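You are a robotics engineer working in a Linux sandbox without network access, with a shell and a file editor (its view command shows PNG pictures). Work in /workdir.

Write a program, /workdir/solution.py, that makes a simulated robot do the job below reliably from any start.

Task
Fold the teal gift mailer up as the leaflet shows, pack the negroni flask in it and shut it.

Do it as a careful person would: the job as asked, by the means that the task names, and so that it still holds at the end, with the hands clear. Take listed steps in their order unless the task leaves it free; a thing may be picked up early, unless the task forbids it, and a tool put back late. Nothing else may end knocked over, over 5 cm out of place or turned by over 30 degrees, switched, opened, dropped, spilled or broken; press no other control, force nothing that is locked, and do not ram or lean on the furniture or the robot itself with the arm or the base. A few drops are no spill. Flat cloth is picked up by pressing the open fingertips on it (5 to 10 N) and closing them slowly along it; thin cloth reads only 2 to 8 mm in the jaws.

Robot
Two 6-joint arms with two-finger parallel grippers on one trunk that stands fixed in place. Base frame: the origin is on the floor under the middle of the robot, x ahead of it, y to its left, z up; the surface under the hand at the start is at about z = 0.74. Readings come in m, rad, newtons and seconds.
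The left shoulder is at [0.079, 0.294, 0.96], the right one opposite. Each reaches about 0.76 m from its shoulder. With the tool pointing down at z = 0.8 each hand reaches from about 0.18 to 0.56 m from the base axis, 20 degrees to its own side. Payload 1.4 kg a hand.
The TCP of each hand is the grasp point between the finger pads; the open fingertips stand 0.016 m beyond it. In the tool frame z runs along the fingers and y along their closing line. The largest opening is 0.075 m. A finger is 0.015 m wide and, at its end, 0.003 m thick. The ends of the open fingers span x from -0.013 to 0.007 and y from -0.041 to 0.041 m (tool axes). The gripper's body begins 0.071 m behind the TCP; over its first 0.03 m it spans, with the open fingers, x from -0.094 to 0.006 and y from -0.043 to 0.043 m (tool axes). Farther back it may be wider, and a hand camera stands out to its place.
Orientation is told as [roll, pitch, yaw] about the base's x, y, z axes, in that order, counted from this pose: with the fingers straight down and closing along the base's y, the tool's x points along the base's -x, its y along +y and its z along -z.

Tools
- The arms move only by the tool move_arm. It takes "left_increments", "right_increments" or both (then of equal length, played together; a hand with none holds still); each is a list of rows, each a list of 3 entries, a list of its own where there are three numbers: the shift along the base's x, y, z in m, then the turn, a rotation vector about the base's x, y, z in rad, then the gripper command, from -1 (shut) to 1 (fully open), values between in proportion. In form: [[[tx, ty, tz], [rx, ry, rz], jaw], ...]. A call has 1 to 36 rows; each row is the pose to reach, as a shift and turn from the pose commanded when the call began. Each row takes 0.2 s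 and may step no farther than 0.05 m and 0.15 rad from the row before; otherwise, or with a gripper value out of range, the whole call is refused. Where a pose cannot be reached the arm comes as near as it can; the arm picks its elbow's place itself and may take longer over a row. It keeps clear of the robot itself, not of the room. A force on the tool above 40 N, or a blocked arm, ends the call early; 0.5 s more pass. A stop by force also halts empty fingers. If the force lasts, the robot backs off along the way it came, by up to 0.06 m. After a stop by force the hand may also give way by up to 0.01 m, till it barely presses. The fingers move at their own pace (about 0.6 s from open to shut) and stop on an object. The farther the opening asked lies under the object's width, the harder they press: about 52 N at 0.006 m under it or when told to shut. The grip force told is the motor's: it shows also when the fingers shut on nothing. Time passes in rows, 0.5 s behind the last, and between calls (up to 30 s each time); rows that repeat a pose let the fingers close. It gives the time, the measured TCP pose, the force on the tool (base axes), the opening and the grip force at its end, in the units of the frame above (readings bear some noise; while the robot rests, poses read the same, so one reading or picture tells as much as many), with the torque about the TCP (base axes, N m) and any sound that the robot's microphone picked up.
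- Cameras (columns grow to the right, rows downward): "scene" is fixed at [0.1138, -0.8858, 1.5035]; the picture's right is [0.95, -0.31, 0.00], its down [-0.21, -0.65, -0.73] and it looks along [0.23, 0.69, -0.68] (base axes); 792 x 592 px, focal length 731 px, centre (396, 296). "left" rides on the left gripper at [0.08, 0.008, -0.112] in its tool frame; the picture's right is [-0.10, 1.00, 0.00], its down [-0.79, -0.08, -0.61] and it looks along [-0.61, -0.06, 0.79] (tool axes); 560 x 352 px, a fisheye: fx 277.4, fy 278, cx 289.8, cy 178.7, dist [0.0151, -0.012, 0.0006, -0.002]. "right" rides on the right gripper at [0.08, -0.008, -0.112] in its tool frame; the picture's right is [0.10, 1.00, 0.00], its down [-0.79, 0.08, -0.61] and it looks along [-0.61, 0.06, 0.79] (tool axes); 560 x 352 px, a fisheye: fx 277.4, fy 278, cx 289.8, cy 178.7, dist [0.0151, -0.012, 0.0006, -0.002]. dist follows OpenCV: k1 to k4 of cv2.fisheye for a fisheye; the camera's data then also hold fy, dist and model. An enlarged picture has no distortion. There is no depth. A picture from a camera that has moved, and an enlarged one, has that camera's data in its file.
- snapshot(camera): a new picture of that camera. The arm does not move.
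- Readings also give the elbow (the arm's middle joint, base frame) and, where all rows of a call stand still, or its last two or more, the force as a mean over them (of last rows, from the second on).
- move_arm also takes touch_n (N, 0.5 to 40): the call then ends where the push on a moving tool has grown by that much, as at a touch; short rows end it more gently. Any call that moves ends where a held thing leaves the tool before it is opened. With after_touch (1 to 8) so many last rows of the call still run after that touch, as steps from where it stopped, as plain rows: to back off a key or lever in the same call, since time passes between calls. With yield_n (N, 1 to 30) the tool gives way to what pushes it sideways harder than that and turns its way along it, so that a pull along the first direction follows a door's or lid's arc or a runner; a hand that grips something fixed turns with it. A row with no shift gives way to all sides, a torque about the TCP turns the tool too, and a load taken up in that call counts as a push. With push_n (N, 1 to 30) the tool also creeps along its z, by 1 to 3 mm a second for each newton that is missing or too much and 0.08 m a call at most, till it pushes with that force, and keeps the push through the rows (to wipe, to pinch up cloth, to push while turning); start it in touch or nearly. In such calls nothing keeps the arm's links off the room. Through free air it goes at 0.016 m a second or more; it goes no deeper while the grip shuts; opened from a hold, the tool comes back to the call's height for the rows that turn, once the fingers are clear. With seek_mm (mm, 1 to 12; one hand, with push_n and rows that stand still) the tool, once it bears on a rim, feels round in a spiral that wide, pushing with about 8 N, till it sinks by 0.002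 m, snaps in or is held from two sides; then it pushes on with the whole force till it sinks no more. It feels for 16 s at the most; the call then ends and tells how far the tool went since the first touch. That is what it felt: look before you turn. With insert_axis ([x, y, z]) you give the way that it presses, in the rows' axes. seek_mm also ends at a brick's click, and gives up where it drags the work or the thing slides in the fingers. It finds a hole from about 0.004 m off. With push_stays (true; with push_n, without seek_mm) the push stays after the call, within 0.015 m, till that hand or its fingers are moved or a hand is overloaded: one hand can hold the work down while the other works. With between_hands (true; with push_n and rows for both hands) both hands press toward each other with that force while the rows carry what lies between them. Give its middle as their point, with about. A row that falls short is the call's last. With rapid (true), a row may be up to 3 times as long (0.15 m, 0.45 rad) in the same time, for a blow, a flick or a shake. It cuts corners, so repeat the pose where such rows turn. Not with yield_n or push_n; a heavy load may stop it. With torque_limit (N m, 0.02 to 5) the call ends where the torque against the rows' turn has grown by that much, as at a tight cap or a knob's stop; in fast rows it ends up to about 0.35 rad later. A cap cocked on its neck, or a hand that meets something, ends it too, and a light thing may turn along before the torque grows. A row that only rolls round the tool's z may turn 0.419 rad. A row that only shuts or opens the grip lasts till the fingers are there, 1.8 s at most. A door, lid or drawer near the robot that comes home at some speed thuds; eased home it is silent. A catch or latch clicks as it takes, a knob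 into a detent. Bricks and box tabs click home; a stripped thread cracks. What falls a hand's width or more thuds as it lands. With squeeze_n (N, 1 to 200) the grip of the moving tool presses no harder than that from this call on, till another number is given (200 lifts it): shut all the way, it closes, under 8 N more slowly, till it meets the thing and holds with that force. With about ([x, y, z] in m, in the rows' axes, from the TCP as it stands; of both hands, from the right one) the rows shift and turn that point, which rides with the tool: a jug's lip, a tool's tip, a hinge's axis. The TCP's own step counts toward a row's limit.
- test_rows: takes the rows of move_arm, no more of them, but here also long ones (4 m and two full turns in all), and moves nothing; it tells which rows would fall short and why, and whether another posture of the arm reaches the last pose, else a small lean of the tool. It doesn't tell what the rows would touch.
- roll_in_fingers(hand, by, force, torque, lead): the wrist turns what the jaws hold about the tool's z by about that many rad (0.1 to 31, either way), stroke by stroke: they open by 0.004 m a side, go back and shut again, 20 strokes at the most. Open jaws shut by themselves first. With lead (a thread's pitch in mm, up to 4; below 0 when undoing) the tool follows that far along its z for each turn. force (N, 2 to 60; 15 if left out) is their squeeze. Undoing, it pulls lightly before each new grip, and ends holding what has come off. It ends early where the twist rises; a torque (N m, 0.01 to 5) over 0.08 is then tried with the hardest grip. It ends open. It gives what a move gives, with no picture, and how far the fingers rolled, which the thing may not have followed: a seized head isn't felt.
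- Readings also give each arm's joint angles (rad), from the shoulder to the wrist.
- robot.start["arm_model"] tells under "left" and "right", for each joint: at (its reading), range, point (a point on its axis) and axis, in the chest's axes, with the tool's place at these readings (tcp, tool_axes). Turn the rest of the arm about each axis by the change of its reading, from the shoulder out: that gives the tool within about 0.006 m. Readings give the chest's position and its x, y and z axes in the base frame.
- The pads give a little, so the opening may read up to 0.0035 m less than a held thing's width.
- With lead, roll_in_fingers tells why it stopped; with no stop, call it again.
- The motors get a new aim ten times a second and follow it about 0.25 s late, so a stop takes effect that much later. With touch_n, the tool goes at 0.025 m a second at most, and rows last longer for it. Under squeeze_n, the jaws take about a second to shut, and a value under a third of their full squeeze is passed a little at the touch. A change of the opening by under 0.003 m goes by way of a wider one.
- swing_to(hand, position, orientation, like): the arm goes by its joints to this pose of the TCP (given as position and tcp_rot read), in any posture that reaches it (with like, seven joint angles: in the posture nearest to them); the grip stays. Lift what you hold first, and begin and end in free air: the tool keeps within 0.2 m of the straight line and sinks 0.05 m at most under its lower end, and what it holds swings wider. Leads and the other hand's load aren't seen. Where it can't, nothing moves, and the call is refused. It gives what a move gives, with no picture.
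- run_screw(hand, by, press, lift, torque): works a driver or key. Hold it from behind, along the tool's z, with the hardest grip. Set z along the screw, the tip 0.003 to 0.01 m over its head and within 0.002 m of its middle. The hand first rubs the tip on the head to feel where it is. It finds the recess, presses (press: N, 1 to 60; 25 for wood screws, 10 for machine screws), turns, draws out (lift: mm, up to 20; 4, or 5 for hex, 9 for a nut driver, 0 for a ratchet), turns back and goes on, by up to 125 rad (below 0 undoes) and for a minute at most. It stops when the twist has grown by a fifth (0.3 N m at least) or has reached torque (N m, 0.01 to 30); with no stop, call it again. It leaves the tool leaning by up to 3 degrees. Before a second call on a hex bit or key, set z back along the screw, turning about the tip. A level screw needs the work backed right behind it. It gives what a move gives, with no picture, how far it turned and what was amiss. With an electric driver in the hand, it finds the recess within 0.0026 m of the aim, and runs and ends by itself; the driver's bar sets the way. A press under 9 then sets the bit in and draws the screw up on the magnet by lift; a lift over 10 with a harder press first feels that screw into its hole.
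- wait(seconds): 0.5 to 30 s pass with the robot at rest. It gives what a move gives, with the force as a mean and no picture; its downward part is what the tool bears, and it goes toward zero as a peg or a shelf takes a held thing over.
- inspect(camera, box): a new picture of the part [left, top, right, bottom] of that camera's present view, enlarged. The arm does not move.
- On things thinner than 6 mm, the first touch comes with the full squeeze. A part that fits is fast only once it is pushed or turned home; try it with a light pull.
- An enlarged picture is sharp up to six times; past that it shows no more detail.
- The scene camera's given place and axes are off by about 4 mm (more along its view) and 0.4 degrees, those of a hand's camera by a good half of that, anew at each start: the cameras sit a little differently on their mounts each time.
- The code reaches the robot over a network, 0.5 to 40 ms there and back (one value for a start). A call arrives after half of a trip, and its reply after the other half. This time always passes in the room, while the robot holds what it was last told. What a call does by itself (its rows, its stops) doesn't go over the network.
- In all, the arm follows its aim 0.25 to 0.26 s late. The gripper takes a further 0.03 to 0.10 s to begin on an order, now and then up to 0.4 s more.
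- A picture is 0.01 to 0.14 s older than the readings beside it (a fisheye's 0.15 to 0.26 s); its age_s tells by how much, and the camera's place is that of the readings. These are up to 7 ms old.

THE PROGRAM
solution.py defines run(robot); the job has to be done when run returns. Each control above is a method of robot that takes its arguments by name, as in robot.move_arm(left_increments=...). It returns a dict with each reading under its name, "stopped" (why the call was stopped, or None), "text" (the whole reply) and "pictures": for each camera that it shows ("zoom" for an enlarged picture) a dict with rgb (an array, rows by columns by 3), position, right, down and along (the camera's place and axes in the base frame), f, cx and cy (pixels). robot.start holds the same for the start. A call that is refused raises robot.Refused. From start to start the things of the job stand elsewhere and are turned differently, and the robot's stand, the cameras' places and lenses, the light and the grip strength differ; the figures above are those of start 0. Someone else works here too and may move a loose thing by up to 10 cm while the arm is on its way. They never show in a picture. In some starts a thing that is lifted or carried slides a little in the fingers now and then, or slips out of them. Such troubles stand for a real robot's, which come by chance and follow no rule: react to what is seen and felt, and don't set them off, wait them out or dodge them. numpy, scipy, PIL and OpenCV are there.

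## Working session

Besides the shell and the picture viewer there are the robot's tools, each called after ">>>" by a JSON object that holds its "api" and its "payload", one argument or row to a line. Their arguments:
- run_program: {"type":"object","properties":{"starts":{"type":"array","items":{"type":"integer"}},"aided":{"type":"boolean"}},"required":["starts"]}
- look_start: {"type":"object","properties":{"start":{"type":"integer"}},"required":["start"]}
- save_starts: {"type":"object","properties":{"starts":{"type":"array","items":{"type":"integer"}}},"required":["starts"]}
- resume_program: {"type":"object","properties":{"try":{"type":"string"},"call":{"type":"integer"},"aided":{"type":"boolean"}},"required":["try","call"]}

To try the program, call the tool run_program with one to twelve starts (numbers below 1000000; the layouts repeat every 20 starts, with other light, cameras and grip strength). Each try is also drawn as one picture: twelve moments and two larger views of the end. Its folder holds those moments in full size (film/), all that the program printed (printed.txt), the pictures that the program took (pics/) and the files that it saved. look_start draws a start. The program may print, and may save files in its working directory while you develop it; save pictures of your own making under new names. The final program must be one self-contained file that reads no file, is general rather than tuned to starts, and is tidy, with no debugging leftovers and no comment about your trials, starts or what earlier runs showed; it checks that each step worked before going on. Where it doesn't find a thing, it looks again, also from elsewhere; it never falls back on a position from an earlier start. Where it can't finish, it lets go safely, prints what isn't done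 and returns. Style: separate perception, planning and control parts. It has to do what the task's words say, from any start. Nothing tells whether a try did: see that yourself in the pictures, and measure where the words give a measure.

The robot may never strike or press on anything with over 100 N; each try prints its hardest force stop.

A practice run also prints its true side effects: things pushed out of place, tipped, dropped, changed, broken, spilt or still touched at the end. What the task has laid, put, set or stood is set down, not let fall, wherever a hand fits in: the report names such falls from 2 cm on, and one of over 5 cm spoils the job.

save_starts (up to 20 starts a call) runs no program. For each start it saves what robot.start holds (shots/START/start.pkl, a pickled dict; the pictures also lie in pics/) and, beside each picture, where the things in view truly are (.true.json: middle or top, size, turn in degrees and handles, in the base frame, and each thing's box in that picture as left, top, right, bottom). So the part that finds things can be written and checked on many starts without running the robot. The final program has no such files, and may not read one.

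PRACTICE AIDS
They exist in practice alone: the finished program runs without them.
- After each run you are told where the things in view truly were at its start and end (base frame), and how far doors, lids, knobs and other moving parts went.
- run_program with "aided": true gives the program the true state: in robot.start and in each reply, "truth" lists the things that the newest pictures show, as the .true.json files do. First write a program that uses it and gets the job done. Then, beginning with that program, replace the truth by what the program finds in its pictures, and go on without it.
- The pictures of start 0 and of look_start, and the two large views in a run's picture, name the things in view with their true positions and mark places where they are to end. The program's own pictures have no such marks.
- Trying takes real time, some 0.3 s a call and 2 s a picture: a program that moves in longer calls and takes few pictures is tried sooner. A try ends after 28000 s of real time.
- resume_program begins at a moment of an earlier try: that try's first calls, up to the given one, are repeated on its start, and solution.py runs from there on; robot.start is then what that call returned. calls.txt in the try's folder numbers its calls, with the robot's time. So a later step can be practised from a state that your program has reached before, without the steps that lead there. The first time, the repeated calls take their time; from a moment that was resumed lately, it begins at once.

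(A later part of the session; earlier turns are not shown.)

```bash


def pitched(pitch, out):
    """Axes of the left hand, closing across the lid's creases and pitched toward the front."""
    return rotv((0, -pitch * DEG, 0)) @ attitude(LEFT, 90, 0, out)


def flap_pinch(angle, pitch, opening, newtons=0, off=0, before=0, lid=-3):
    spot = np.r_[54 - before, (15, 196) + off * unit(60)] * MM
    spot = apply(riding("flap", {"back": 87, "lid": lid, "flap": angle}), spot)
    return Aim(pose(pitched(pitch, 30), spot), opening * MM, (0.2 * newtons, 0, -newtons))


def outside(panel, lid, flap, past):
    """A point on the outside of lid or flap, so many mm past the crease between them."""
    return apply(riding(panel, {"back": 91, "lid": lid, "flap": flap}), np.array([55.3, -30, 160.8 + past]) * MM)


def astride_lid(rear, pitch, opening):
    """Open jaws whose rear finger touches the given point."""
    spot = rear + rotv((0, -pitch * DEG, 0)) @ (-opening / 2, 0, 0.003)
    return Aim(pose(pitched(pitch, 42), spot), opening)


def lid_push(lid, short, pitch, opening=72, off=0):
    """The rear finger on the lid, so many mm short of the flap."""
    clear = rotv((0, -lid * DEG, 0)) @ (off * MM, 0, 0)
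    return astride_lid(outside("lid", lid, 0, -short) + clear, pitch, opening * MM)


def lid_corner(lid, flap):
    """One finger on the lid and one on the flap: between them they set both angles."""
    rear = outside("lid", lid, flap, -28)
    span = rear - outside("flap", lid, flap, 31)
    return astride_lid(rear, np.arctan2(span[2], span[0]) / DEG, np.linalg.norm(span))


def flask_grips():
    """Hand poses across the flask's body, in its frame; the upright ones first."""
    leans = sorted(((pitch, roll) for pitch in (0, -10, 10, -20, 20, -30, -40) for roll in (0, -8, 8)),
                   key=lambda lean: abs(lean[0]) + 4 * abs(lean[1]))
    return [pose(rotv((0, 0, yaw)) @ attitude(LEFT, 0, *lean), (0, 0, 0.006))
            for lean in leans for yaw in (0, np.pi)]


def flask_hover(grip):
    """Above a grip, from where the hand's camera sees the whole flask."""
    return Aim(shift(0, 0, 0.04) @ grip @ shift(0.035, 0, -0.06), FULL_OPENING)


def plan_parking(arm, flask):
    """A grip on the flask, and the hand's pose that sets it down out of the way."""
    for grip in flask_grips():
        take = flask @ grip
        ends = [on_table((*FLASK_SPOT, yaw * DEG)) @ grip for yaw in (0, 180, 20, 200)]
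        for end in ends:
            if leeway(arm, [flask_hover(take), Aim(take), Aim(end), flask_hover(end)]) > 0.1:
                return grip, end
    raise Failed("the flask is out of reach")


def plan_packing(arm, flask, mailer):
    """A grip on the flask, and the hand's poses on the way into the mailer."""
    for grip in flask_grips()[:2]:
        take = flask @ grip
        v = -grip[0, 0] * (FLASK_FOOT + FLASK_CAP) / 2 / MM
        way = [aim(LEFT, *key).moved(mailer.frame) for key in (
            (-25, 215, 20, (75, -3, 0)), (-25, 190, 82, (85, -7, 0)), (-10, v, 82, (90, -7, 0)),
            (-3, v, 28, (90, -7, 0)), (-1, v, 11, (90, -7, 0)))]
        way.insert(0, Aim(shift(0, 0, 0.012) @ take))
        if leeway(arm, [flask_hover(take), Aim(take)] + way) > 0.1:
            return grip, way
    raise Failed("the flask is out of reach")


E
cat > src/70_job.py <<'E'
class Job:
    """The steps of the leaflet, each looked at afterwards and repeated if it did not take."""

    TRIES = 4
    SET_TIME = 4

    def __init__(self, robot):
        self.robot = robot
        self.arms = {s: ArmModel(robot.start, s) for s in SIDES}
        self.motion = Motion(robot, self.arms)
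        self.servos = self.motion.servos
        self.calibration = Calibration(self.arms, robot.start["pictures"]["scene"])
        self.mailer, self.flask = Mailer(FLAT_PLACE), None

    def steps(self):
        return ([("find the blank", self.meet_blank, ()), ("move the flask aside", self.park_flask, ()),
                 ("pull the blank into reach", self.bring_blank, ()), ("measure the arms", self.calibrate, ()),
                 ("raise the front wall", self.raise_wall, ("front",)),
                 ("crease the front wall", self.crease_front, ()),
                 ("raise the back wall", self.raise_wall, ("back",))]
                + [(f"fold the {NAME[s]} ears in", self.fold_ears, (s,)) for s in SIDES]
                + [(f"roll the {NAME[s]} wall over", self.roll_side, (s,)) for s in SIDES]
                + [("pack the flask", self.pack_flask, ())]
                + [(f"fold the lid's {NAME[s]} wing", self.fold_wing, (s,)) for s in (RIGHT, LEFT)]
                + [("fold the tuck flap", self.fold_flap, ()), ("shut the lid", self.shut_lid, ())])

    # ---- moves in the mailer's frame ----

    def placed(self, ways):
        return {s: [goal.moved(self.mailer.frame) for goal in aims] for s, aims in ways.items()}

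    def go(self, ways, *speeds, **options):
        self.motion.path(self.placed(ways), *speeds, **options)

    def travel(self, ways):
        self.go(ways, 0.13, 0.7)

    def push(self, ways, most=10):
        self.motion.follow(self.placed(ways), most)

    def swing(self, goals):
        self.motion.swing({s: goal.moved(self.mailer.frame) for s, goal in goals.items()})

    def off_by(self, side, goal):
        """How far (mm) the fingertips are from an aim, in its own terms."""
        return ((inv(self.mailer.frame) @ self.servos[side].tip()) - goal.tip)[:3, 3] * (1, side, 1) / MM

    def lift(self, side, height=85):
        now = self.servos[side].aim()
        self.motion.path({side: [Aim(shift(0, 0, z * MM) @ now.tip, now.opening) for z in (6, height)]}, 0.12)

    def check_pinch(self, side):
        if not 0.001 < self.servos[side].read_opening < 0.0045:
            raise Failed("the fingers missed the card")

    def let_set(self):
        self.robot.wait(seconds=self.SET_TIME)

    def retreat(self):
        """Let go, and draw each hand back along its fingers and up."""
        for side, servo in self.servos.items():
            servo.relax()
            tip, opening = servo.tip(), min(max(servo.read_opening + 0.012, servo.opening), FULL_OPENING)
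            back = tip @ shift(0, 0, -0.05)
            way = [tip, back, shift(0, 0, max(0, TABLE_Z + 0.1 - back[2, 3])) @ back]
            try:
                self.motion.path({side: [Aim(spot, opening) for spot in way]}, squeeze_n=200)
            except Failed:
                self.motion.path({side: [Aim(spot, opening) for spot in (tip, shift(0, 0, 0.03) @ tip)]})

    # ---- looking ----

    def sight(self, view):
        hands = [part for s, servo in self.servos.items()
                 for name, part in hand_solids(servo.tip(), servo.read_opening).items()
                 if s != view.side or name not in ("camera", "bracket", "motor")]
        return Sight(view, self.calibration.camera(view), hands)

    def look(self, *sides):
        return [self.sight(view) for view in self.motion.look(*sides)]

    def survey(self, guesses=(), doubtful=(), sides=SIDES):
        """Look at the mailer and take over its place and its folds."""
        guesses = [self.mailer, *guesses]
        for rise in (0, 0.04, 0.08):
            self.swing({s: lookout(s).moved(shift(0, 0, rise)) for s in sides})
            sights = self.look(*sides)
            if rise and self.mailer.folds["back"] < 20:
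                place = find_blank(sights)
                guesses += [] if place is None else [Mailer(place, self.mailer.folds)]
            mailer, agreement = MailerFit(sights).find(guesses, doubtful)
            if agreement > 0.6:
                self.mailer = mailer
                return sights
            doubtful = CREASES
        raise Failed("the mailer cannot be made out")

    def fold(self, action, wanted, least, doubtful=None):
        """Do an action until the creases stand at the least angles; wanted are those it should give."""
        for _ in range(self.TRIES):
            before = self.mailer
            try:
                action()
            except Failed:
                self.retreat()
            self.survey([self.mailer.folded(wanted), before], doubtful or list(wanted))
            if all(self.mailer.folds[crease] >= angle for crease, angle in least.items()):
                return
        raise Failed("the card does not stay folded")

    # ---- getting ready ----

    def sight_blank(self, sights):
        """Hand the views of the flat blank to the calibration."""
        for sight in sights:
            if not self.calibration.add(sight.view):
                place = find_blank([sight])
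                if place is not None:
                    self.calibration.add(sight.view, place)

    def meet_blank(self):
        sights = [self.sight(self.motion.view(s, self.robot.start)) for s in (0, *SIDES)]
        for y in (0.0, -0.1, 0.1, None):
            place = find_blank(sights)
            if place is not None:
                break
            if y is None:
                raise Failed("no flat blank is in sight")
            self.mailer = Mailer((FLAT_PLACE[0], y, 0))
            self.swing({s: lookout(s).moved(shift(0, 0, 0.06)) for s in SIDES})
            sights = self.look(0, *SIDES)
        self.calibration.new_place(place)
        self.sight_blank(sights)
        self.calibration.solve()
        self.mailer = Mailer((np.clip(place[0] + 0.03, 0.33, 0.39), np.clip(place[1], -0.08, 0.08), 0))
        for key in ((0, 100, 130, (0, -5, 10)), (-10, 105, 90, (60, -10, 20))):
            self.swing({s: aim(s, *key, 75) for s in SIDES})
            sights += self.look(*SIDES)
            self.sight_blank(sights[-2:])
            self.calibration.solve()
        self.mailer = Mailer(self.calibration.places[-1])
        self.flask = self.spot_flask([self.sight(sight.view) for sight in sights[::-1]])

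    def bring_blank(self):
        for _ in range(self.TRIES + 1):
            middle = on_table((max(self.mailer.place[0], 0.37), max(self.mailer.place[1], -0.05), 0))
            self.motion.swing({s: lookout(s).moved(middle) for s in SIDES})
            sights = self.look(*SIDES)
            place = find_blank(sights)
            if place is None:
                place = find_blank(sights + self.look(0))
            if place is None:
                raise Failed("the blank is out of sight")
            self.mailer = Mailer(MailerFit(sights).find([Mailer(place)], ())[0].place)
            if (np.abs(self.mailer.place - FLAT_PLACE) < (0.012, 0.018, 5 * DEG)).all():
                return
            try:
                self.drag_blank()
            except Failed:
                self.retreat()
        raise Failed("the blank does not follow the fingers")

    def drag_blank(self):
        """Slide the blank under two fingertips: sideways first, then away from the robot."""
        start = self.mailer.place
        end = np.r_[FLAT_PLACE[:2], start[2] + np.clip(wrap(FLAT_PLACE[2] - start[2]), -0.9, 0.9)]
        yaw = -(start[2] + end[2]) / 2
        self.swing({s: drag_touch(s, yaw, 50) for s in SIDES})
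        self.go({s: [drag_touch(s, yaw, 12), drag_touch(s, yaw, -2)] for s in SIDES})
        touch = {s: drag_touch(s, yaw, self.off_by(s, drag_touch(s, yaw, 0))[2] - 3.5) for s in SIDES}
        frames = [on_table((min(start[0], end[0]), *end[1:])), on_table(end)]
        self.motion.path({s: [touch[s].moved(frame) for frame in frames] for s in SIDES})
        self.mailer = Mailer(end)
        self.push({s: [touch[s]] for s in SIDES}, 5)
        for servo in self.servos.values():
            servo.relax()
        self.motion.path({s: [Aim(shift(0, 0, z) @ self.servos[s].tip()) for z in (0, 0.008, 0.05)] for s in SIDES})

    def calibrate(self):
        for _ in range(self.TRIES):
            self.calibration.new_place(self.mailer.place)
            self.sight_blank(self.look(0, *SIDES))
            for left, right in zip(calibration_aims(LEFT), calibration_aims(RIGHT)):
                self.swing({LEFT: left, RIGHT: right})
                self.sight_blank(self.look(*SIDES))
            agreeing = self.calibration.solve()
            self.survey()
            if agreeing >= 11:
                return
        raise Failed("the views of the blank disagree")

    # ---- the flask ----

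    @staticmethod
    def spot_flask(sights):
        return next((flask for flask in map(find_flask, sights) if flask is not None), None)

    def seek_flask(self):
        for x, y, yaw in ((0.36, 0.42, 0), (0.42, 0.3, 0), (0.3, 0.3, 20), (0.34, 0.5, -20)):
            self.motion.swing({LEFT: aim(LEFT, 0, 0, 190, (yaw, -12, 5), 75).moved(on_table((x, y, 0)))})
            self.flask = self.spot_flask(self.look(LEFT))
            if self.flask is None:
                self.flask = self.spot_flask(self.look(0, RIGHT))
            if self.flask is not None:
                return
        raise Failed("the flask is out of sight")

    def holds_flask(self):
        return self.servos[LEFT].opening == 0 and abs(self.servos[LEFT].read_opening - FLASK_WIDTH) < 0.006

    def take_flask(self, plan):
        """Look at the flask from above it until it is where it was thought to be, then grip it."""
        for _ in range(2 * self.TRIES):
            if self.flask is None:
                self.seek_flask()
            thought = self.flask
            grip, _ = plan(thought)
            self.motion.swing({LEFT: flask_hover(thought @ grip)})
            self.flask = self.spot_flask(self.look(LEFT))
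            if self.flask is not None:
                seen, way = plan(self.flask)
                moved = gap(self.flask @ seen, thought @ grip)
                if np.linalg.norm(moved[:3]) < 0.02 and np.linalg.norm(moved[3:]) < 0.4:
                    break
        else:
            raise Failed("the flask cannot be made out")
        take, self.flask = self.flask @ seen, None
        self.motion.path({LEFT: [Aim(shift(0, 0, 0.035) @ take, FULL_OPENING)]}, 0.12)
        self.motion.follow({LEFT: [Aim(shift(0, 0, 0.01) @ take, FULL_OPENING)]}, 4)
        if self.servos[LEFT].miss()[2] > 0.006:
            raise Failed("a finger met the flask")
        self.motion.path({LEFT: [Aim(take, FULL_OPENING), Aim(take)]}, 0.04, squeeze_n=200)
        if not self.holds_flask():
            raise Failed("the fingers missed the flask")
        return take, way

    def park_flask(self):
        self.motion.swing({RIGHT: aside(RIGHT).moved(on_table(FLAT_PLACE))})
        for _ in range(self.TRIES):
            try:
                take, end = self.take_flask(lambda flask: plan_parking(self.arms[LEFT], flask))
                over = [Aim(shift(0, 0, 0.012) @ spot) for spot in (take, end)]
                self.motion.path({LEFT: over}, 0.1, carrying=True)
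                self.motion.path({LEFT: [Aim(shift(0, 0, -0.002) @ end)]}, 0.03, carrying=True)
                held = self.holds_flask()
                self.motion.path({LEFT: [Aim(shift(0, 0, z) @ end, FULL_OPENING) for z in (0, 0.04)]
                                  + [flask_hover(end)]}, 0.12)
                self.flask = self.spot_flask(self.look(LEFT))
                if held and self.flask is not None and np.linalg.norm(self.flask[:2, 3] - FLASK_SPOT) < 0.04:
                    return
            except Failed:
                self.retreat()
        raise Failed("the flask stays in the way")

    def flask_inside(self, sights):
        floor = self.mailer.frame @ shift(0, 0, THICK)
        for sight in sights:
            flask = find_flask(sight, floor, (0.075, 0.11))
            if flask is not None:
                ends = apply(inv(floor) @ flask, [(FLASK_FOOT, 0, 0), (FLASK_CAP, 0, 0)])
                return (np.abs(ends[:, :2]) < (0.04, 0.09)).all()
        return False

    def pack_flask(self):
        self.carry(LID_PLACE, 90)
        for _ in range(self.TRIES):
            self.swing({s: aside(s) for s in SIDES})
            try:
                take, way = self.take_flask(lambda flask: plan_packing(self.arms[LEFT], flask, self.mailer))
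                self.lay_flask_in(take, way)
                inside = self.flask_inside(self.look(LEFT))
                self.travel({LEFT: [aim(LEFT, -70, 110, 125, (60, -10, 10), 75)]})
            except Failed:
                inside = False
                self.retreat()
            if self.flask_inside(self.survey()) or inside:
                return
        raise Failed("the flask is not in the mailer")

    def lay_flask_in(self, take, way):
        """Carry the flask low to the mailer, allow for how it sits in the fingers, and set it in."""
        self.motion.path({LEFT: way[:2]}, 0.1, carrying=True)
        ground = self.servos[LEFT].tip() @ pose(DOWN, (0, 0, 0.006))
        held = find_flask(self.look(LEFT)[0], ground, (0.13, 0.06))
        if held is None or not self.holds_flask() or abs((inv(ground) @ held)[0, 3]) > 0.014:
            self.motion.path({LEFT: [way[0], Aim(take)]}, 0.1, carrying=True)
            raise Failed("the flask has slid in the fingers")
        self.motion.path({LEFT: way[2:-1]}, 0.12, carrying=True)
        self.motion.follow({LEFT: way[-1:]}, 3, 0.03, carrying=True)
        self.motion.path({LEFT: [Aim(goal.tip, 0.066) for goal in way[:2:-1]]})
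        self.travel({LEFT: [aim(LEFT, -16, 30, 100, (90, -7, 0), 75)]})

    # ---- the tray ----

    def carry(self, place, angle):
        """Move the mailer by its front wall, and leave that wall at an angle."""
        for _ in range(self.TRIES):
            now, before = np.clip(self.mailer.folds["front"], 65, 90), self.mailer
            try:
                self.swing({LEFT: front_grip(now, 85, 36), RIGHT: aside(RIGHT)})
                self.go({LEFT: [front_grip(now, 24, opening) for opening in (36, 0, 0)]}, 0.1)
                self.check_pinch(LEFT)
                self.mailer = Mailer(place, {**before.folds, "front": angle})
                self.go({LEFT: [front_grip(angle, *key) for key in ((24, 0, 1.5), (24, 0), (24, 30), (85, 30))]})
            except Failed:
                self.retreat()
            self.survey([before], ["front"])
            if self.lies_at(place):
                return
        raise Failed("the mailer cannot be moved")

    def lies_at(self, place):
        return (np.abs(self.mailer.place - place) < (0.012, 0.018, 7 * DEG)).all()

    def pry(self, side, at, top):
        """Push a pad on the end of a flat panel and lever it up; gives the table's felt height."""
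        for _ in range(3):
            self.go({side: [at(0, 10, 25), at(0, 4, 5), at(0, 3, -4)]})
            table = self.off_by(side, at(0, 3, 0))[2]
            self.go({side: [at(0, -4, table - 1, 6)] + [at(0, -4, table - 1.5, 12)] * 2}, 0.04)
            self.go({side: [at(angle, -4, table, 12) for angle in (1, 2, *np.linspace(0, top, 5)[1:])]}, 0.04)
            if self.off_by(side, at(top, -4, table))[1] > -6:
                return table
            self.go({side: [at(top, 6, table + 2), at(top - 4, 16, table)]}, 0.06)
        raise Failed("the card's edge slips off the pad")

    def raise_wall(self, wall):
        ear = (wall + " ear", LEFT)

        def action():
            stroke, at = WallStroke(wall, self.mailer), pry_ear(wall)
            self.travel({LEFT: [at(0, 10, 45)], RIGHT: hold_down(RIGHT, *stroke.HOLD[wall], 9)})
            if self.mailer.folds[ear] < 9:
                table = self.pry(LEFT, at, 38)
                self.robot.wait(seconds=1.5)
                self.go({LEFT: [at(38, 6, table + 2), at(34, 16, table)]}, 0.06)
            self.go({LEFT: [under_ear(wall, 64, 14), under_ear(wall, 58, 4)]}, 0.06)
            self.go({LEFT: stroke.fork()}, 0.04)
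            self.go({LEFT: [stroke.clamp()] * 2})
            self.check_pinch(LEFT)
            self.lift(RIGHT, 75)
            self.swing({RIGHT: aside(RIGHT)})
            self.go({LEFT: stroke.rise()}, 0.05, 0.5)
            self.let_set()
            self.go({LEFT: stroke.ease()}, 0.05, 0.5)
            self.mailer = Mailer(WALL_PLACE, self.mailer.folds)
            self.travel({LEFT: [aim(LEFT, TOWARD[wall] * 30 - 20, 205, 110, (0, -5, 25), 26)]})

        self.fold(action, {wall: 65 if wall == "front" else 78}, {wall: 50 if wall == "front" else 66}, [wall, ear])

    def crease_front(self):
        """Bend the front wall far over, so that it stays upright."""
        def action():
            if not self.lies_at(WALL_PLACE):
                self.carry(WALL_PLACE, 72)
            self.travel({LEFT: [aim(LEFT, -80, 120, 95, (90, -28, 30))],
                         RIGHT: hold_down(RIGHT, 35, 30, (90, 8, 22), 8)})
            self.travel({LEFT: [aim(LEFT, -92, 45, 65, (90, -28, 30)), front_push(52, 44, 4)]})
            self.push({LEFT: [front_push(angle) for angle in (78, 100, 120, 140, 156, 156)]}, 8)
            self.let_set()
            self.go({LEFT: [front_push(angle, 42, 5) for angle in (135, 115, 95, 75)]
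                     + [aim(LEFT, -75, 110, 95, (90, -25, 30))]})
            self.lift(RIGHT)

        self.fold(action, {"front": 88}, {"front": 82}, ["front"] + [("front ear", s) for s in SIDES])

    def fold_ears(self, side):
        ears = {wall: (wall + " ear", side) for wall in ("back", "front")}

        def action():
            self.carry(EAR_PLACE[side], 78)
            self.go({-side: hold_down(-side, 5, 44, (90, -5, 29), 3)}, 0.1)
            for wall, ear in ears.items():
                if self.mailer.folds[ear] < 58:
                    come, around, leave = ear_ways(side, wall)
                    self.travel({side: come})
                    self.push({side: around})
                    self.let_set()
                    self.travel({side: leave})
            self.lift(-side)

        self.fold(action, dict.fromkeys(ears.values(), 73), dict.fromkeys(ears.values(), 58))

    def roll_side(self, side):
        """Raise a side wall and roll it over the ears. Until one is done, the back wall needs a prop."""
        outer, top, inner = (("outer", side), ("top", side), ("inner", side))
        loose = self.mailer.folds["outer", -side] < 80

        def action():
            self.carry(ROLL_PLACE[side], 90)
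            self.travel({side: [aim(side, -25, 200, 90, (0, -16, 15), 30)],
                         -side: hold_down(-side, -15, 40, (0, -23, 6), 6)})
            if self.mailer.folds[outer] < 30:
                self.raise_side(side)
            else:
                self.travel({side: [roll_push(side, 25, 25, 45, 35), roll_push(side, 40, 25, 38, 35)]})
            if loose:
                self.lift(-side)
                self.go({-side: [back_prop(-side, 77, *key) for key in ((40, 45), (40,), (0,), (0,))]}, 0.1)
                self.check_pinch(-side)
                self.go({-side: [back_prop(-side, 79, 0).pressing(8)]})
            self.push({side: [roll_push(side, *key) for key in (
                (55, 35, 37, 32), (70, 45, 36, 25, 18), (86, 50, 36, 15, 36))]})
            if loose:
                self.go({-side: [back_prop(-side, angle, 0).pressing(8) for angle in (86, 94)]})
            self.push({side: [roll_push(side, 90, *key) for key in (
                (80, 37, 6, 54), (105, 39, 0, 58), (130, 40, 0, 50), (148, 40, 0, 38))]}, 12)
            self.lock_side(side)
            if loose:
                self.go({-side: [back_prop(-side, 95, 40), back_prop(-side, 95, 40, 60)]}, 0.1)
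            else:
                self.lift(-side)
            self.seat_side(side)

        self.fold(action, {outer: 90, top: 86, inner: 93}, {outer: 80, top: 70, inner: 70})

    def raise_side(self, side):
        top, inner, at = ("top", side), ("inner", side), pry_side(side)
        for _ in range(3):
            if self.mailer.folds[top] + self.mailer.folds[inner] > 14:
                break
            self.travel({side: [at(0, 10, 40)]})
            table = self.pry(side, at, 40)
            self.go({side: [at(bend, -4, table, newtons) for bend, newtons in ((52, 8), (64, 6), (74, 4))]}, 0.04)
            self.robot.wait(seconds=2)
            self.go({side: [at(60, -4, 0), at(45, -2, 0), at(35, 20, 0)]})
            self.survey([self.mailer.folded({top: 15, inner: 15})], [top], [side])
        else:
            raise Failed("the side wall stays flat")
        self.travel({side: [aim(side, -18, 230, 50, (0, -20, 40))]})
        self.go({side: [roll_push(side, 0, 8, 66, 45)]})
        self.push({side: [roll_push(side, *key) for key in (
            (0, 11, 38, 45), (8, 24, 37, 45), (25, 36, 37, 42), (50, 42, 37, 35), (70, 48, 37, 28),
            (86, 50, 37, 20))]})
        self.let_set()
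        self.go({side: [roll_push(side, 65, 35, 37, 30), roll_push(side, 40, 25, 38, 35)]})

    def lock_side(self, side):
        """Pinch inner and outer wall together, and wipe down them until the tabs click."""
        self.push({side: [roll_pinch(side, 20, 32), roll_pinch(side, 10, 38)]}, 6)
        self.motion.clicks = 0
        for openings in ((26, 14, 0, 0), (14, 0, 0), (14, 0, 0)):
            self.go({side: [roll_pinch(side, 10, opening) for opening in openings]}, 0.03)
            if self.servos[side].read_opening < 0.0105:
                break
        self.go({side: [roll_pinch(side, 10, 0)] * 5}, squeeze_n=8)
        for z, newtons in ((8, 8), (6, 14), (4, 16)):
            self.go({side: [roll_pinch(side, z, 0).pressing(newtons)]}, 0.02)
        self.go({side: [roll_pinch(side, 4, 0).pressing(10)] * 5}, squeeze_n=4)
        self.go({side: [aim(side, u, 89.8, z, (0, -22, 0), opening)
                        for u, z, opening in ((-18, 6, 16), (-18, 9, 60), (-35, 90, 60))]}, squeeze_n=200)

    def seat_side(self, side):
        if self.motion.clicks:
            above, near, on = (aim(side, -18, 88, z, (0, -22, 5)) for z in (85, 60, 57))
            self.go({side: [above, near] + [on.pressing(10)] * 8 + [above]})

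    # ---- the lid ----

    def fold_wing(self, side):
        """Pinch a wing and bend it so far that it stays square to the lid."""
        def action():
            if not self.lies_at(LID_PLACE):
                self.carry(LID_PLACE, 90)
            start = np.clip(self.mailer.folds["wing", side], 0, 85)
            self.travel({side: [aim(side, -25, 150, 170, (90, -8, 35), 60), wing_pinch(side, start, 60, 20, 20)],
                         -side: [aim(-side, -55, 135, 80, (15, -12, 35)), wing_stop(-side, 112, 40)]})
            self.go({side: [wing_pinch(side, start, opening) for opening in (60, 0, 0)],
                     -side: [wing_stop(-side)]}, 0.1)
            self.check_pinch(side)
            angles = np.linspace(start, 150, 11)[1:]
            self.go(wing_turn(side, self.mailer, zip(angles, np.linspace(0, 1.3, 10).clip(0, 1))))
            self.let_set()
            self.go(wing_turn(side, self.mailer, ((140, 0.5), (130, 0), (108, 0), (90, 0))))
            self.go({side: [wing_pinch(side, 90, 30), wing_pinch(side, 90, 30, 0, 50)],
                     -side: [wing_stop(-side), aim(-side, -55, 135, 80, (15, -12, 35))]})
            self.travel({side: [aim(side, -55, 130, 175, (0, -22, 10), 30)]})

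        self.fold(action, {("wing", side): 87}, {("wing", side): 81})

    def fold_flap(self):
        def action():
            if not self.lies_at(LID_PLACE):
                self.carry(LID_PLACE, 90)
            start = np.clip(self.mailer.folds["flap"], 0, 60)
            self.travel({LEFT: [aim(LEFT, -30, 120, 215, (60, -12, 25), 60), flap_pinch(start, start - 1, 60, off=40)],
                         RIGHT: [aside(RIGHT)]})
            self.go({LEFT: [flap_pinch(start, start - 3, *key) for key in ((60,), (0,), (0, 10))]}, 0.1)
            self.check_pinch(LEFT)
            self.go({LEFT: [flap_pinch(angle, angle - 3, 0, 11) for angle in np.linspace(start, 70, 5)[1:]]})
            for angle, opening in ((85, 12), (105, 16), (128, 20)):
                self.go({LEFT: [flap_pinch(angle, 64, opening, 8, before=4)]})
            self.let_set()
            self.go({LEFT: [flap_pinch(100, 66, 24, before=8, lid=0), flap_pinch(70, 66, 34, lid=0),
                            flap_pinch(70, 58, 34, off=40, lid=0)]})
            self.travel({LEFT: [aim(LEFT, -55, 110, 200, (60, -25, 25), 34)]})

        self.fold(action, {"flap": 58}, {"flap": 46})

    def shut_lid(self):
        """Lower the lid, squeeze the flap in behind the front wall and press the lid home."""
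        def action():
            if not self.lies_at(LID_PLACE) and self.mailer.folds["lid"] < 10:
                self.carry(LID_PLACE, 90)
            start, flap = min(self.mailer.folds["lid"] - 6, 40), self.mailer.folds["flap"]
            wall = [aim(RIGHT, -5, v, z, (0, 0, 33)) for v, z in ((135, 100), (100, 80), (91, 66), (90, 58))]
            self.travel({LEFT: [aim(LEFT, -40, 100, 230, (70, -15, 30), 72), lid_push(start, -45, 0, off=14),
                                lid_push(start, 16, -5, off=10)], RIGHT: wall[:3]})
            self.go({RIGHT: [wall[3], wall[3].pressing(20)]})
            self.push({LEFT: [lid_push(*key) for key in ((5, 17, -8), (20, 17, -12), (35, 19, -16), (47, 24, -18))
                              if key[0] > start]}, 6)
            self.go({LEFT: [lid_corner(47, flap)]})
            self.push({LEFT: [lid_corner(*key) for key in (
                (47, 75), (47, 95), (47, 110), (48, 116), (50, 116), (53, 116), (58, 116), (63, 114), (69, 110))]}, 6)
            self.go({LEFT: [lid_push(71, 26, 38, 42).pressing(1), lid_push(74, 24, 28, 56).pressing(2),
                            lid_push(80, 22, 12).pressing(3)]}, 0.04)
            self.push({LEFT: [lid_push(87, 22, 10), lid_push(90, 22, 10).pressing(10)]}, 6)
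            self.let_set()
            self.go({LEFT: [lid_push(90, 22, 10, off=10), lid_push(90, 22, 10, off=90)]})
            self.lift(RIGHT, 60)

        self.fold(action, {"back": 91, "lid": 91, "flap": 88}, {"lid": 85, "flap": 80})


def run(robot):
    job = Job(robot)
    steps = job.steps()
    for index, (_, step, arguments) in enumerate(steps):
        try:
            step(*arguments)
        except (Failed, robot.Refused) as trouble:
            print(f"Stopped: {trouble}. Not done: {'; '.join(name for name, _, _ in steps[index:])}.")
            try:
                job.retreat()
            except (Failed, robot.Refused):
                print("The hands could not be drawn back.")
            return
    print("The mailer is folded, packed and shut.")


E
python3 - <<'E'
s=open('src/40_see.py').read()
s=s.replace('''    def add(self, view):
        fit = fit_blank(view, inv(self.camera(view)) @ on_table(self.places[-1]))
''','''    def add(self, view, guess=None):
        fit = fit_blank(view, inv(self.camera(view)) @ on_table(self.places[-1] if guess is None else guess))
''')
s=s.replace('''    def solve(self):
        size''','''    def solve(self):
        """Fit all to the sightings; gives how many of those of the last place agree."""
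        size''')
s=s.replace("        return scores\n","""        self.scores = scores
        return sum(score < 60 for score, sighting in zip(scores, self.sightings)
                   if sighting[2] == len(self.places) - 1)
""")
open('src/40_see.py','w').write(s)
E
cat > src/z.py <<'E'
STATE=None;STOP=99;TRUE=False;SAVE=True
import gzip
def dump(name,obj):
    if SAVE: pickle.dump(obj,open(name,'wb'))
def pack_s(s): return (dict({k:v for k,v in s.view.picture.items() if k!='rgb'}),cv2.imencode('.png',np.uint8(s.view.rgb))[1].tobytes(),s.view.side,inv(s.to_camera),[(v.tip(),v.read_opening) for v in J.servos.values()])
def pl(p): return '(%.0f,%.0f,%.1f)'%(p[0]/MM,p[1]/MM,p[2]/DEG)
def where(): return '>'.join(f.name for f in traceback.extract_stack() if f.filename==where.__code__.co_filename and f.name not in('run','where','play','_play','path','follow','fold','action','go','_find','_fail','__init__'))
def hooks():
    play0,find0,solve0,flask0=Motion.play,MailerFit.find,Calibration.solve,find_flask
    def _play(s,rows,**k):
        try: play0(s,rows,**k)
        finally:
            B=J.mailer.frame;x=''
            for d in rows:
                v=s.servos[d];m=lambda p:','.join('%.0f'%a for a in p)
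                x+=f" {NAME[d][0]}[{m((inv(B)@v.tip())[:3,3]/MM*[1,d,1])}] e[{m(B[:3,:3].T@v.miss()/MM*[1,d,1])}] F[{m(s.reply[NAME[d]+'_wrist_force'])}] o{v.read_opening/MM:.1f}"
            ch={k:v for k,v in D.fresh.items() if abs(v-D.shown.get(k,0))>1.9};D.shown.update(ch)
            t=D.things.get('teal gift mailer')
            D.p(D.n,where().split('>',1)[-1],x,*(['|',ff(ch),pl(D.place()),'tilt%d'%t['tilt']*(t['tilt']>1)] if t else []))
    def _find(s,guesses,doubtful):
        t=time.time();m,a=find0(s,guesses,doubtful);tr=(D.place(),dict(D.folds)) if 'teal gift mailer' in D.things else None
        dump(f'fit_{D.n:03d}.pkl',([pack_s(x) for x in s.sights],[(g.place,g.folds) for g in guesses],list(doubtful),tr))
        D.p('##',D.n,'fit',pl(m.place),ff({k:v for k,v in m.folds.items() if abs(v)>3}),'a=%.2f %.0fs'%(a,time.time()-t))
        if tr:
            D.p('##   true',pl(m.place-tr[0]),ff({k:v for k,v in tr[1].items() if abs(v-m.folds[k])>3}))
            if TRUE:
                if max(map(abs,tr[1].values()))<3: J.G=m.frame@inv(on_table(tr[0]))
                F=J.G@on_table(tr[0]);p=np.r_[F[:2,3],np.arctan2(F[1,0],F[0,0])]
                return Mailer(m.place if (np.abs(m.place-p)<(.0025,.0025,.025)).all() else p,tr[1]),1
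        return m,a
    def _solve(s):
        n=solve0(s);D.p('## cal',n,np.round(s.scores).astype(int),pl(s.places[-1]));return n
    def _flask(sight,*a):
        f=flask0(sight,*a);dump(f'flask_{D.n:03d}_{sight.view.side}.pkl',(pack_s(sight),a))
        D.p('## flask',sight.view.side,None if f is None else pl([*f[:2,3],np.arctan2(f[1,0],f[0,0])]));return f
    def _fail(s,*a): Exception.__init__(s,*a);D.p('## FAIL',D.n,where(),*a)
    Motion.play,MailerFit.find,Calibration.solve,Failed.__init__=_play,_find,_solve,_fail;globals()['find_flask']=_flask
def run(robot):
    global D,J
    D=Dev(robot,5000);D.shown={};k=0
    if STATE: J,k=load_state(D,STATE)
    else: J=Job(D)
    hooks();steps=J.steps()
    for i in range(k,min(STOP,len(steps))):
        D.p('#### step',i,steps[i][0],'t=%.0f real=%.0f'%(D.t,time.time()-D.t0))
        try: steps[i][1](*steps[i][2])
        except Exception as e:
            D.p('#### STOPPED',i,steps[i][0],e if isinstance(e,Failed) else traceback.format_exc());D.snapshot(camera='scene');return
        save_state(D,(J,i+1))
    D.p('#### DONE t=%.0f real=%.0f'%(D.t,time.time()-D.t0))
E
cat > dry.py <<'E'
import solution as S, os, sys, json, glob
from solution import *
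import tool as TL
k=int(sys.argv[1]);first,last=(int(sys.argv[2]),int(sys.argv[3])) if len(sys.argv)>2 else (0,99)
st=pickle.load(open(f'shots/{k}/start.pkl','rb'));T={}
for f in glob.glob(f'shots/{k}/pics/*.true.json'):
    j=json.load(open(f));T.update({t['name']:t for t in (j if isinstance(j,list) else j['things'])})
m=T['teal gift mailer'];m=np.r_[m['centre'][:2],(m['yaw']+90)*DEG];f=T['negroni flask'];F=[on_table((*f['centre'][:2],(f['yaw']+90)*DEG))@shift(-.014,0,0)]
LEAF={'leaf':TL.leaflet(k)} if last<4 else TL.LEAF
def play(self,rows,**kw):
    count=max(len(a) for a in rows.values());worst={};stack=[f for f in traceback.extract_stack() if 'solution' in f.filename];names=[f.name for f in stack]
    free=set(names)&{'swing','travel','lift'};cs=J.mailer.folded(W if 'survey' in names and 'carry' not in names and 'raise_side' not in names else {}).solids();R.n+=1;R.t+=count*.2+.5
    for i in range(count):
        for s,a in rows.items():
            a=a[min(i,len(a)-1)];v=self.servos[s]
            if np.abs(a.joints-v.joints).max()>.4: worst['jump',s]=-np.abs(a.joints-v.joints).max()
            v.joints=v.wanted=v.sent=a.joints;v.opening=v.read_opening=a.opening;v.force=a.force
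            r=min(v.model.room(a.joints),161*DEG-a.joints[2])
            if r<0.05: worst['room',s,int(a.joints[2]>158*DEG)]=min(worst.get(('room',s,int(a.joints[2]>158*DEG)),1),r/10)
        H={s:TL.arm_solids(v.model,v.joints,v.opening) for s,v in self.servos.items()}
        c=clearances(H[1],H[-1],0.018)
        for s in rows:
            c.update(clearances(H[s],TL.PLATE,0.01))
            if s<0: c.update(clearances(H[s],LEAF,0.012))
            if free: c.update({((s,k[0]),k[1]):d for k,d in clearances(H[s],cs,0.004).items() if k[1]!='floor'})
            for k,(so,at) in H[s].items():
                z=apply(at,so.corners)[:,2].min()-TABLE_Z
                if z<(-0.008 if k[-1]==0 else 0.005): c[k,'table']=z
        for k,d in c.items(): worst[k]=min(worst.get(k,1),d)
    if worst: print(' ',R.n,[f.line[:60] for f in stack if f.name not in('play','path','swing','go','follow','push','travel','lift')][-1],str([(k,round(float(d)*1000)) for k,d in sorted(worst.items(),key=lambda x:x[1])[:2]]).replace("'",''))
class R:
    start=st;Refused=KeyError;n=0;t=0
    def __getattr__(s,n): return lambda **k:dict(st,text='')
Motion.play=play;Job.look=lambda s,*a:[None];Job.sight=lambda s,v:type('x',(),dict(view=0));Job.sight_blank=Job.check_pinch=lambda *a:None;Job.holds_flask=Job.flask_inside=lambda *a:True
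Job.look=lambda s,*a:[s.sight(0)];Calibration.solve=lambda s:20;Servo.learn=lambda s:0
S.find_blank=lambda s:m if step<1 else J.mailer.place
S.find_flask=lambda s,*a:a[0] if a else (on_table((*FLASK_SPOT,0)) if step>1 or np.linalg.norm(J.servos[1].tip()[:2,3]-FLASK_SPOT)<.08 else F[0])
MailerFit.find=lambda s,g,d:(g[0] if len(g)<2 or d==['front'] else g[1],1);W={};fold0=Job.fold
def fold(s,action,wanted,*a):
    global W
    W=wanted;fold0(s,action,wanted,*a);W={}
def retreat(s): raise SystemExit(traceback.format_exc()[-700:])
Job.fold=fold;Job.retreat=retreat;lock=Job.lock_side
def lk(s,side): lock(s,side);s.motion.clicks=1
Job.lock_side=lk
J=Job(R())
for step,(name,fn,a) in enumerate(J.steps()):
    if step>last: break
    if last>3: print(step,name,R.n,round(R.t))
    fn(*a)
print('dry done',k,R.n,round(R.t))
E
./build.sh && time timeout 500 python3 dry.py 0
```

```text
0 find the blank 0 0
1 move the flask aside 2 4
2 pull the blank into reach 10 18
3 measure the arms 17 30
  22 self.swing({LEFT: left, RIGHT: right}) [(((finger, -1, 2), (leaf, 5)), 10)]
4 raise the front wall 24 49
5 crease the front wall 38 87
  39 self.travel({LEFT: [aim(LEFT, -80, 120, 95, (90, -28, 30))], [((room, 1, 1), -3)]
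  40 self.travel({LEFT: [aim(LEFT, -92, 45, 65, (90, -28, 30)), f [((room, 1, 1), -3)]
  41 self.push({LEFT: [front_push(angle) for angle in (78, 100, 1 [((room, 1, 1), 1)]
  47 self.go({LEFT: [front_push(angle, 42, 5) for angle in (135,  [((room, 1, 1), 1)]
6 raise the back wall 49 105
  50 self.travel({LEFT: [at(0, 10, 45)], RIGHT: hold_down(RIGHT,  [(((-1, rail), front), 2)]
  58 self.lift(RIGHT, 75) [(((-1, rail), front), 2)]
7 fold the left ears in 63 142
  75 self.push({side: around}) [((rail, (finger, 1, 2)), 10), ((rail, (finger, -1, 2)), 10)]
  76 self.push({side: around}) [((rail, (finger, 1, 2)), 9), ((rail, (finger, -1, 2)), 10)]
  78 self.travel({side: come}) [((room, 1, 1), 2)]
  83 self.push({side: around}) [(((finger, -1, 2), (finger, 1, 2)), 14), (((finger, 1, 2), (finger, 1, 2)), 15)]
  84 self.push({side: around}) [(((finger, -1, 2), (finger, 1, 2)), 8), (((finger, 1, 2), (finger, 1, 2)), 9)]
  85 self.push({side: around}) [(((finger, 1, 2), (finger, 1, 2)), 8), (((finger, 1, 2), (finger, -1, 2)), 9)]
8 fold the right ears in 88 183
  94 self.travel({side: come}) [((motor, (leaf, 14)), 11)]
  100 self.push({side: around}) [(((finger, 1, 2), rail), 10), (((finger, -1, 2), rail), 10)]
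  101 self.push({side: around}) [(((finger, -1, 2), rail), 9), (((finger, 1, 2), rail), 10)]
  108 self.push({side: around}) [(((finger, -1, 2), (finger, 1, 2)), 14), (((finger, -1, 2), (finger, -1, 2)), 15)]
  109 self.push({side: around}) [(((finger, -1, 2), (finger, 1, 2)), 8), (((finger, -1, 2), (finger, -1, 2)), 9)]
  110 self.push({side: around}) [(((finger, -1, 2), (finger, -1, 2)), 8), (((finger, 1, 2), (finger, -1, 2)), 9)]
9 roll the left wall over 113 224
10 roll the right wall over 157 290
  187 self.push({side: [roll_pinch(side, 20, 32), roll_pinch(side, [(((wrist, 0), (wrist, 0)), 16)]
11 pack the flask 197 349
12 fold the lid's right wing 213 381
  215 self.go({side: [wing_pinch(side, start, opening) for opening [((camera, (leaf, 14)), 11)]
  216 self.go(wing_turn(side, self.mailer, zip(angles, np.linspace [((rail, camera), 17)]
13 fold the lid's left wing 220 398
  223 self.go(wing_turn(side, self.mailer, zip(angles, np.linspace [((camera, rail), 17)]
14 fold the tuck flap 227 414
15 shut the lid 236 431
  237 self.travel({LEFT: [aim(LEFT, -40, 100, 230, (70, -15, 30),  [(((1, (finger, 1, 0)), flap), -1), (((1, (finger, 1, 1)), flap), -1)]
  257 self.lift(RIGHT, 60) [(((-1, (finger, -1, 0)), (outer, -1)), 0), (((-1, (finger, -1, 0)), (top, -1)), 0)]
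dry done 0 258 459
real	0m12.754s
user	0m12.574s
sys	0m0.116s
```

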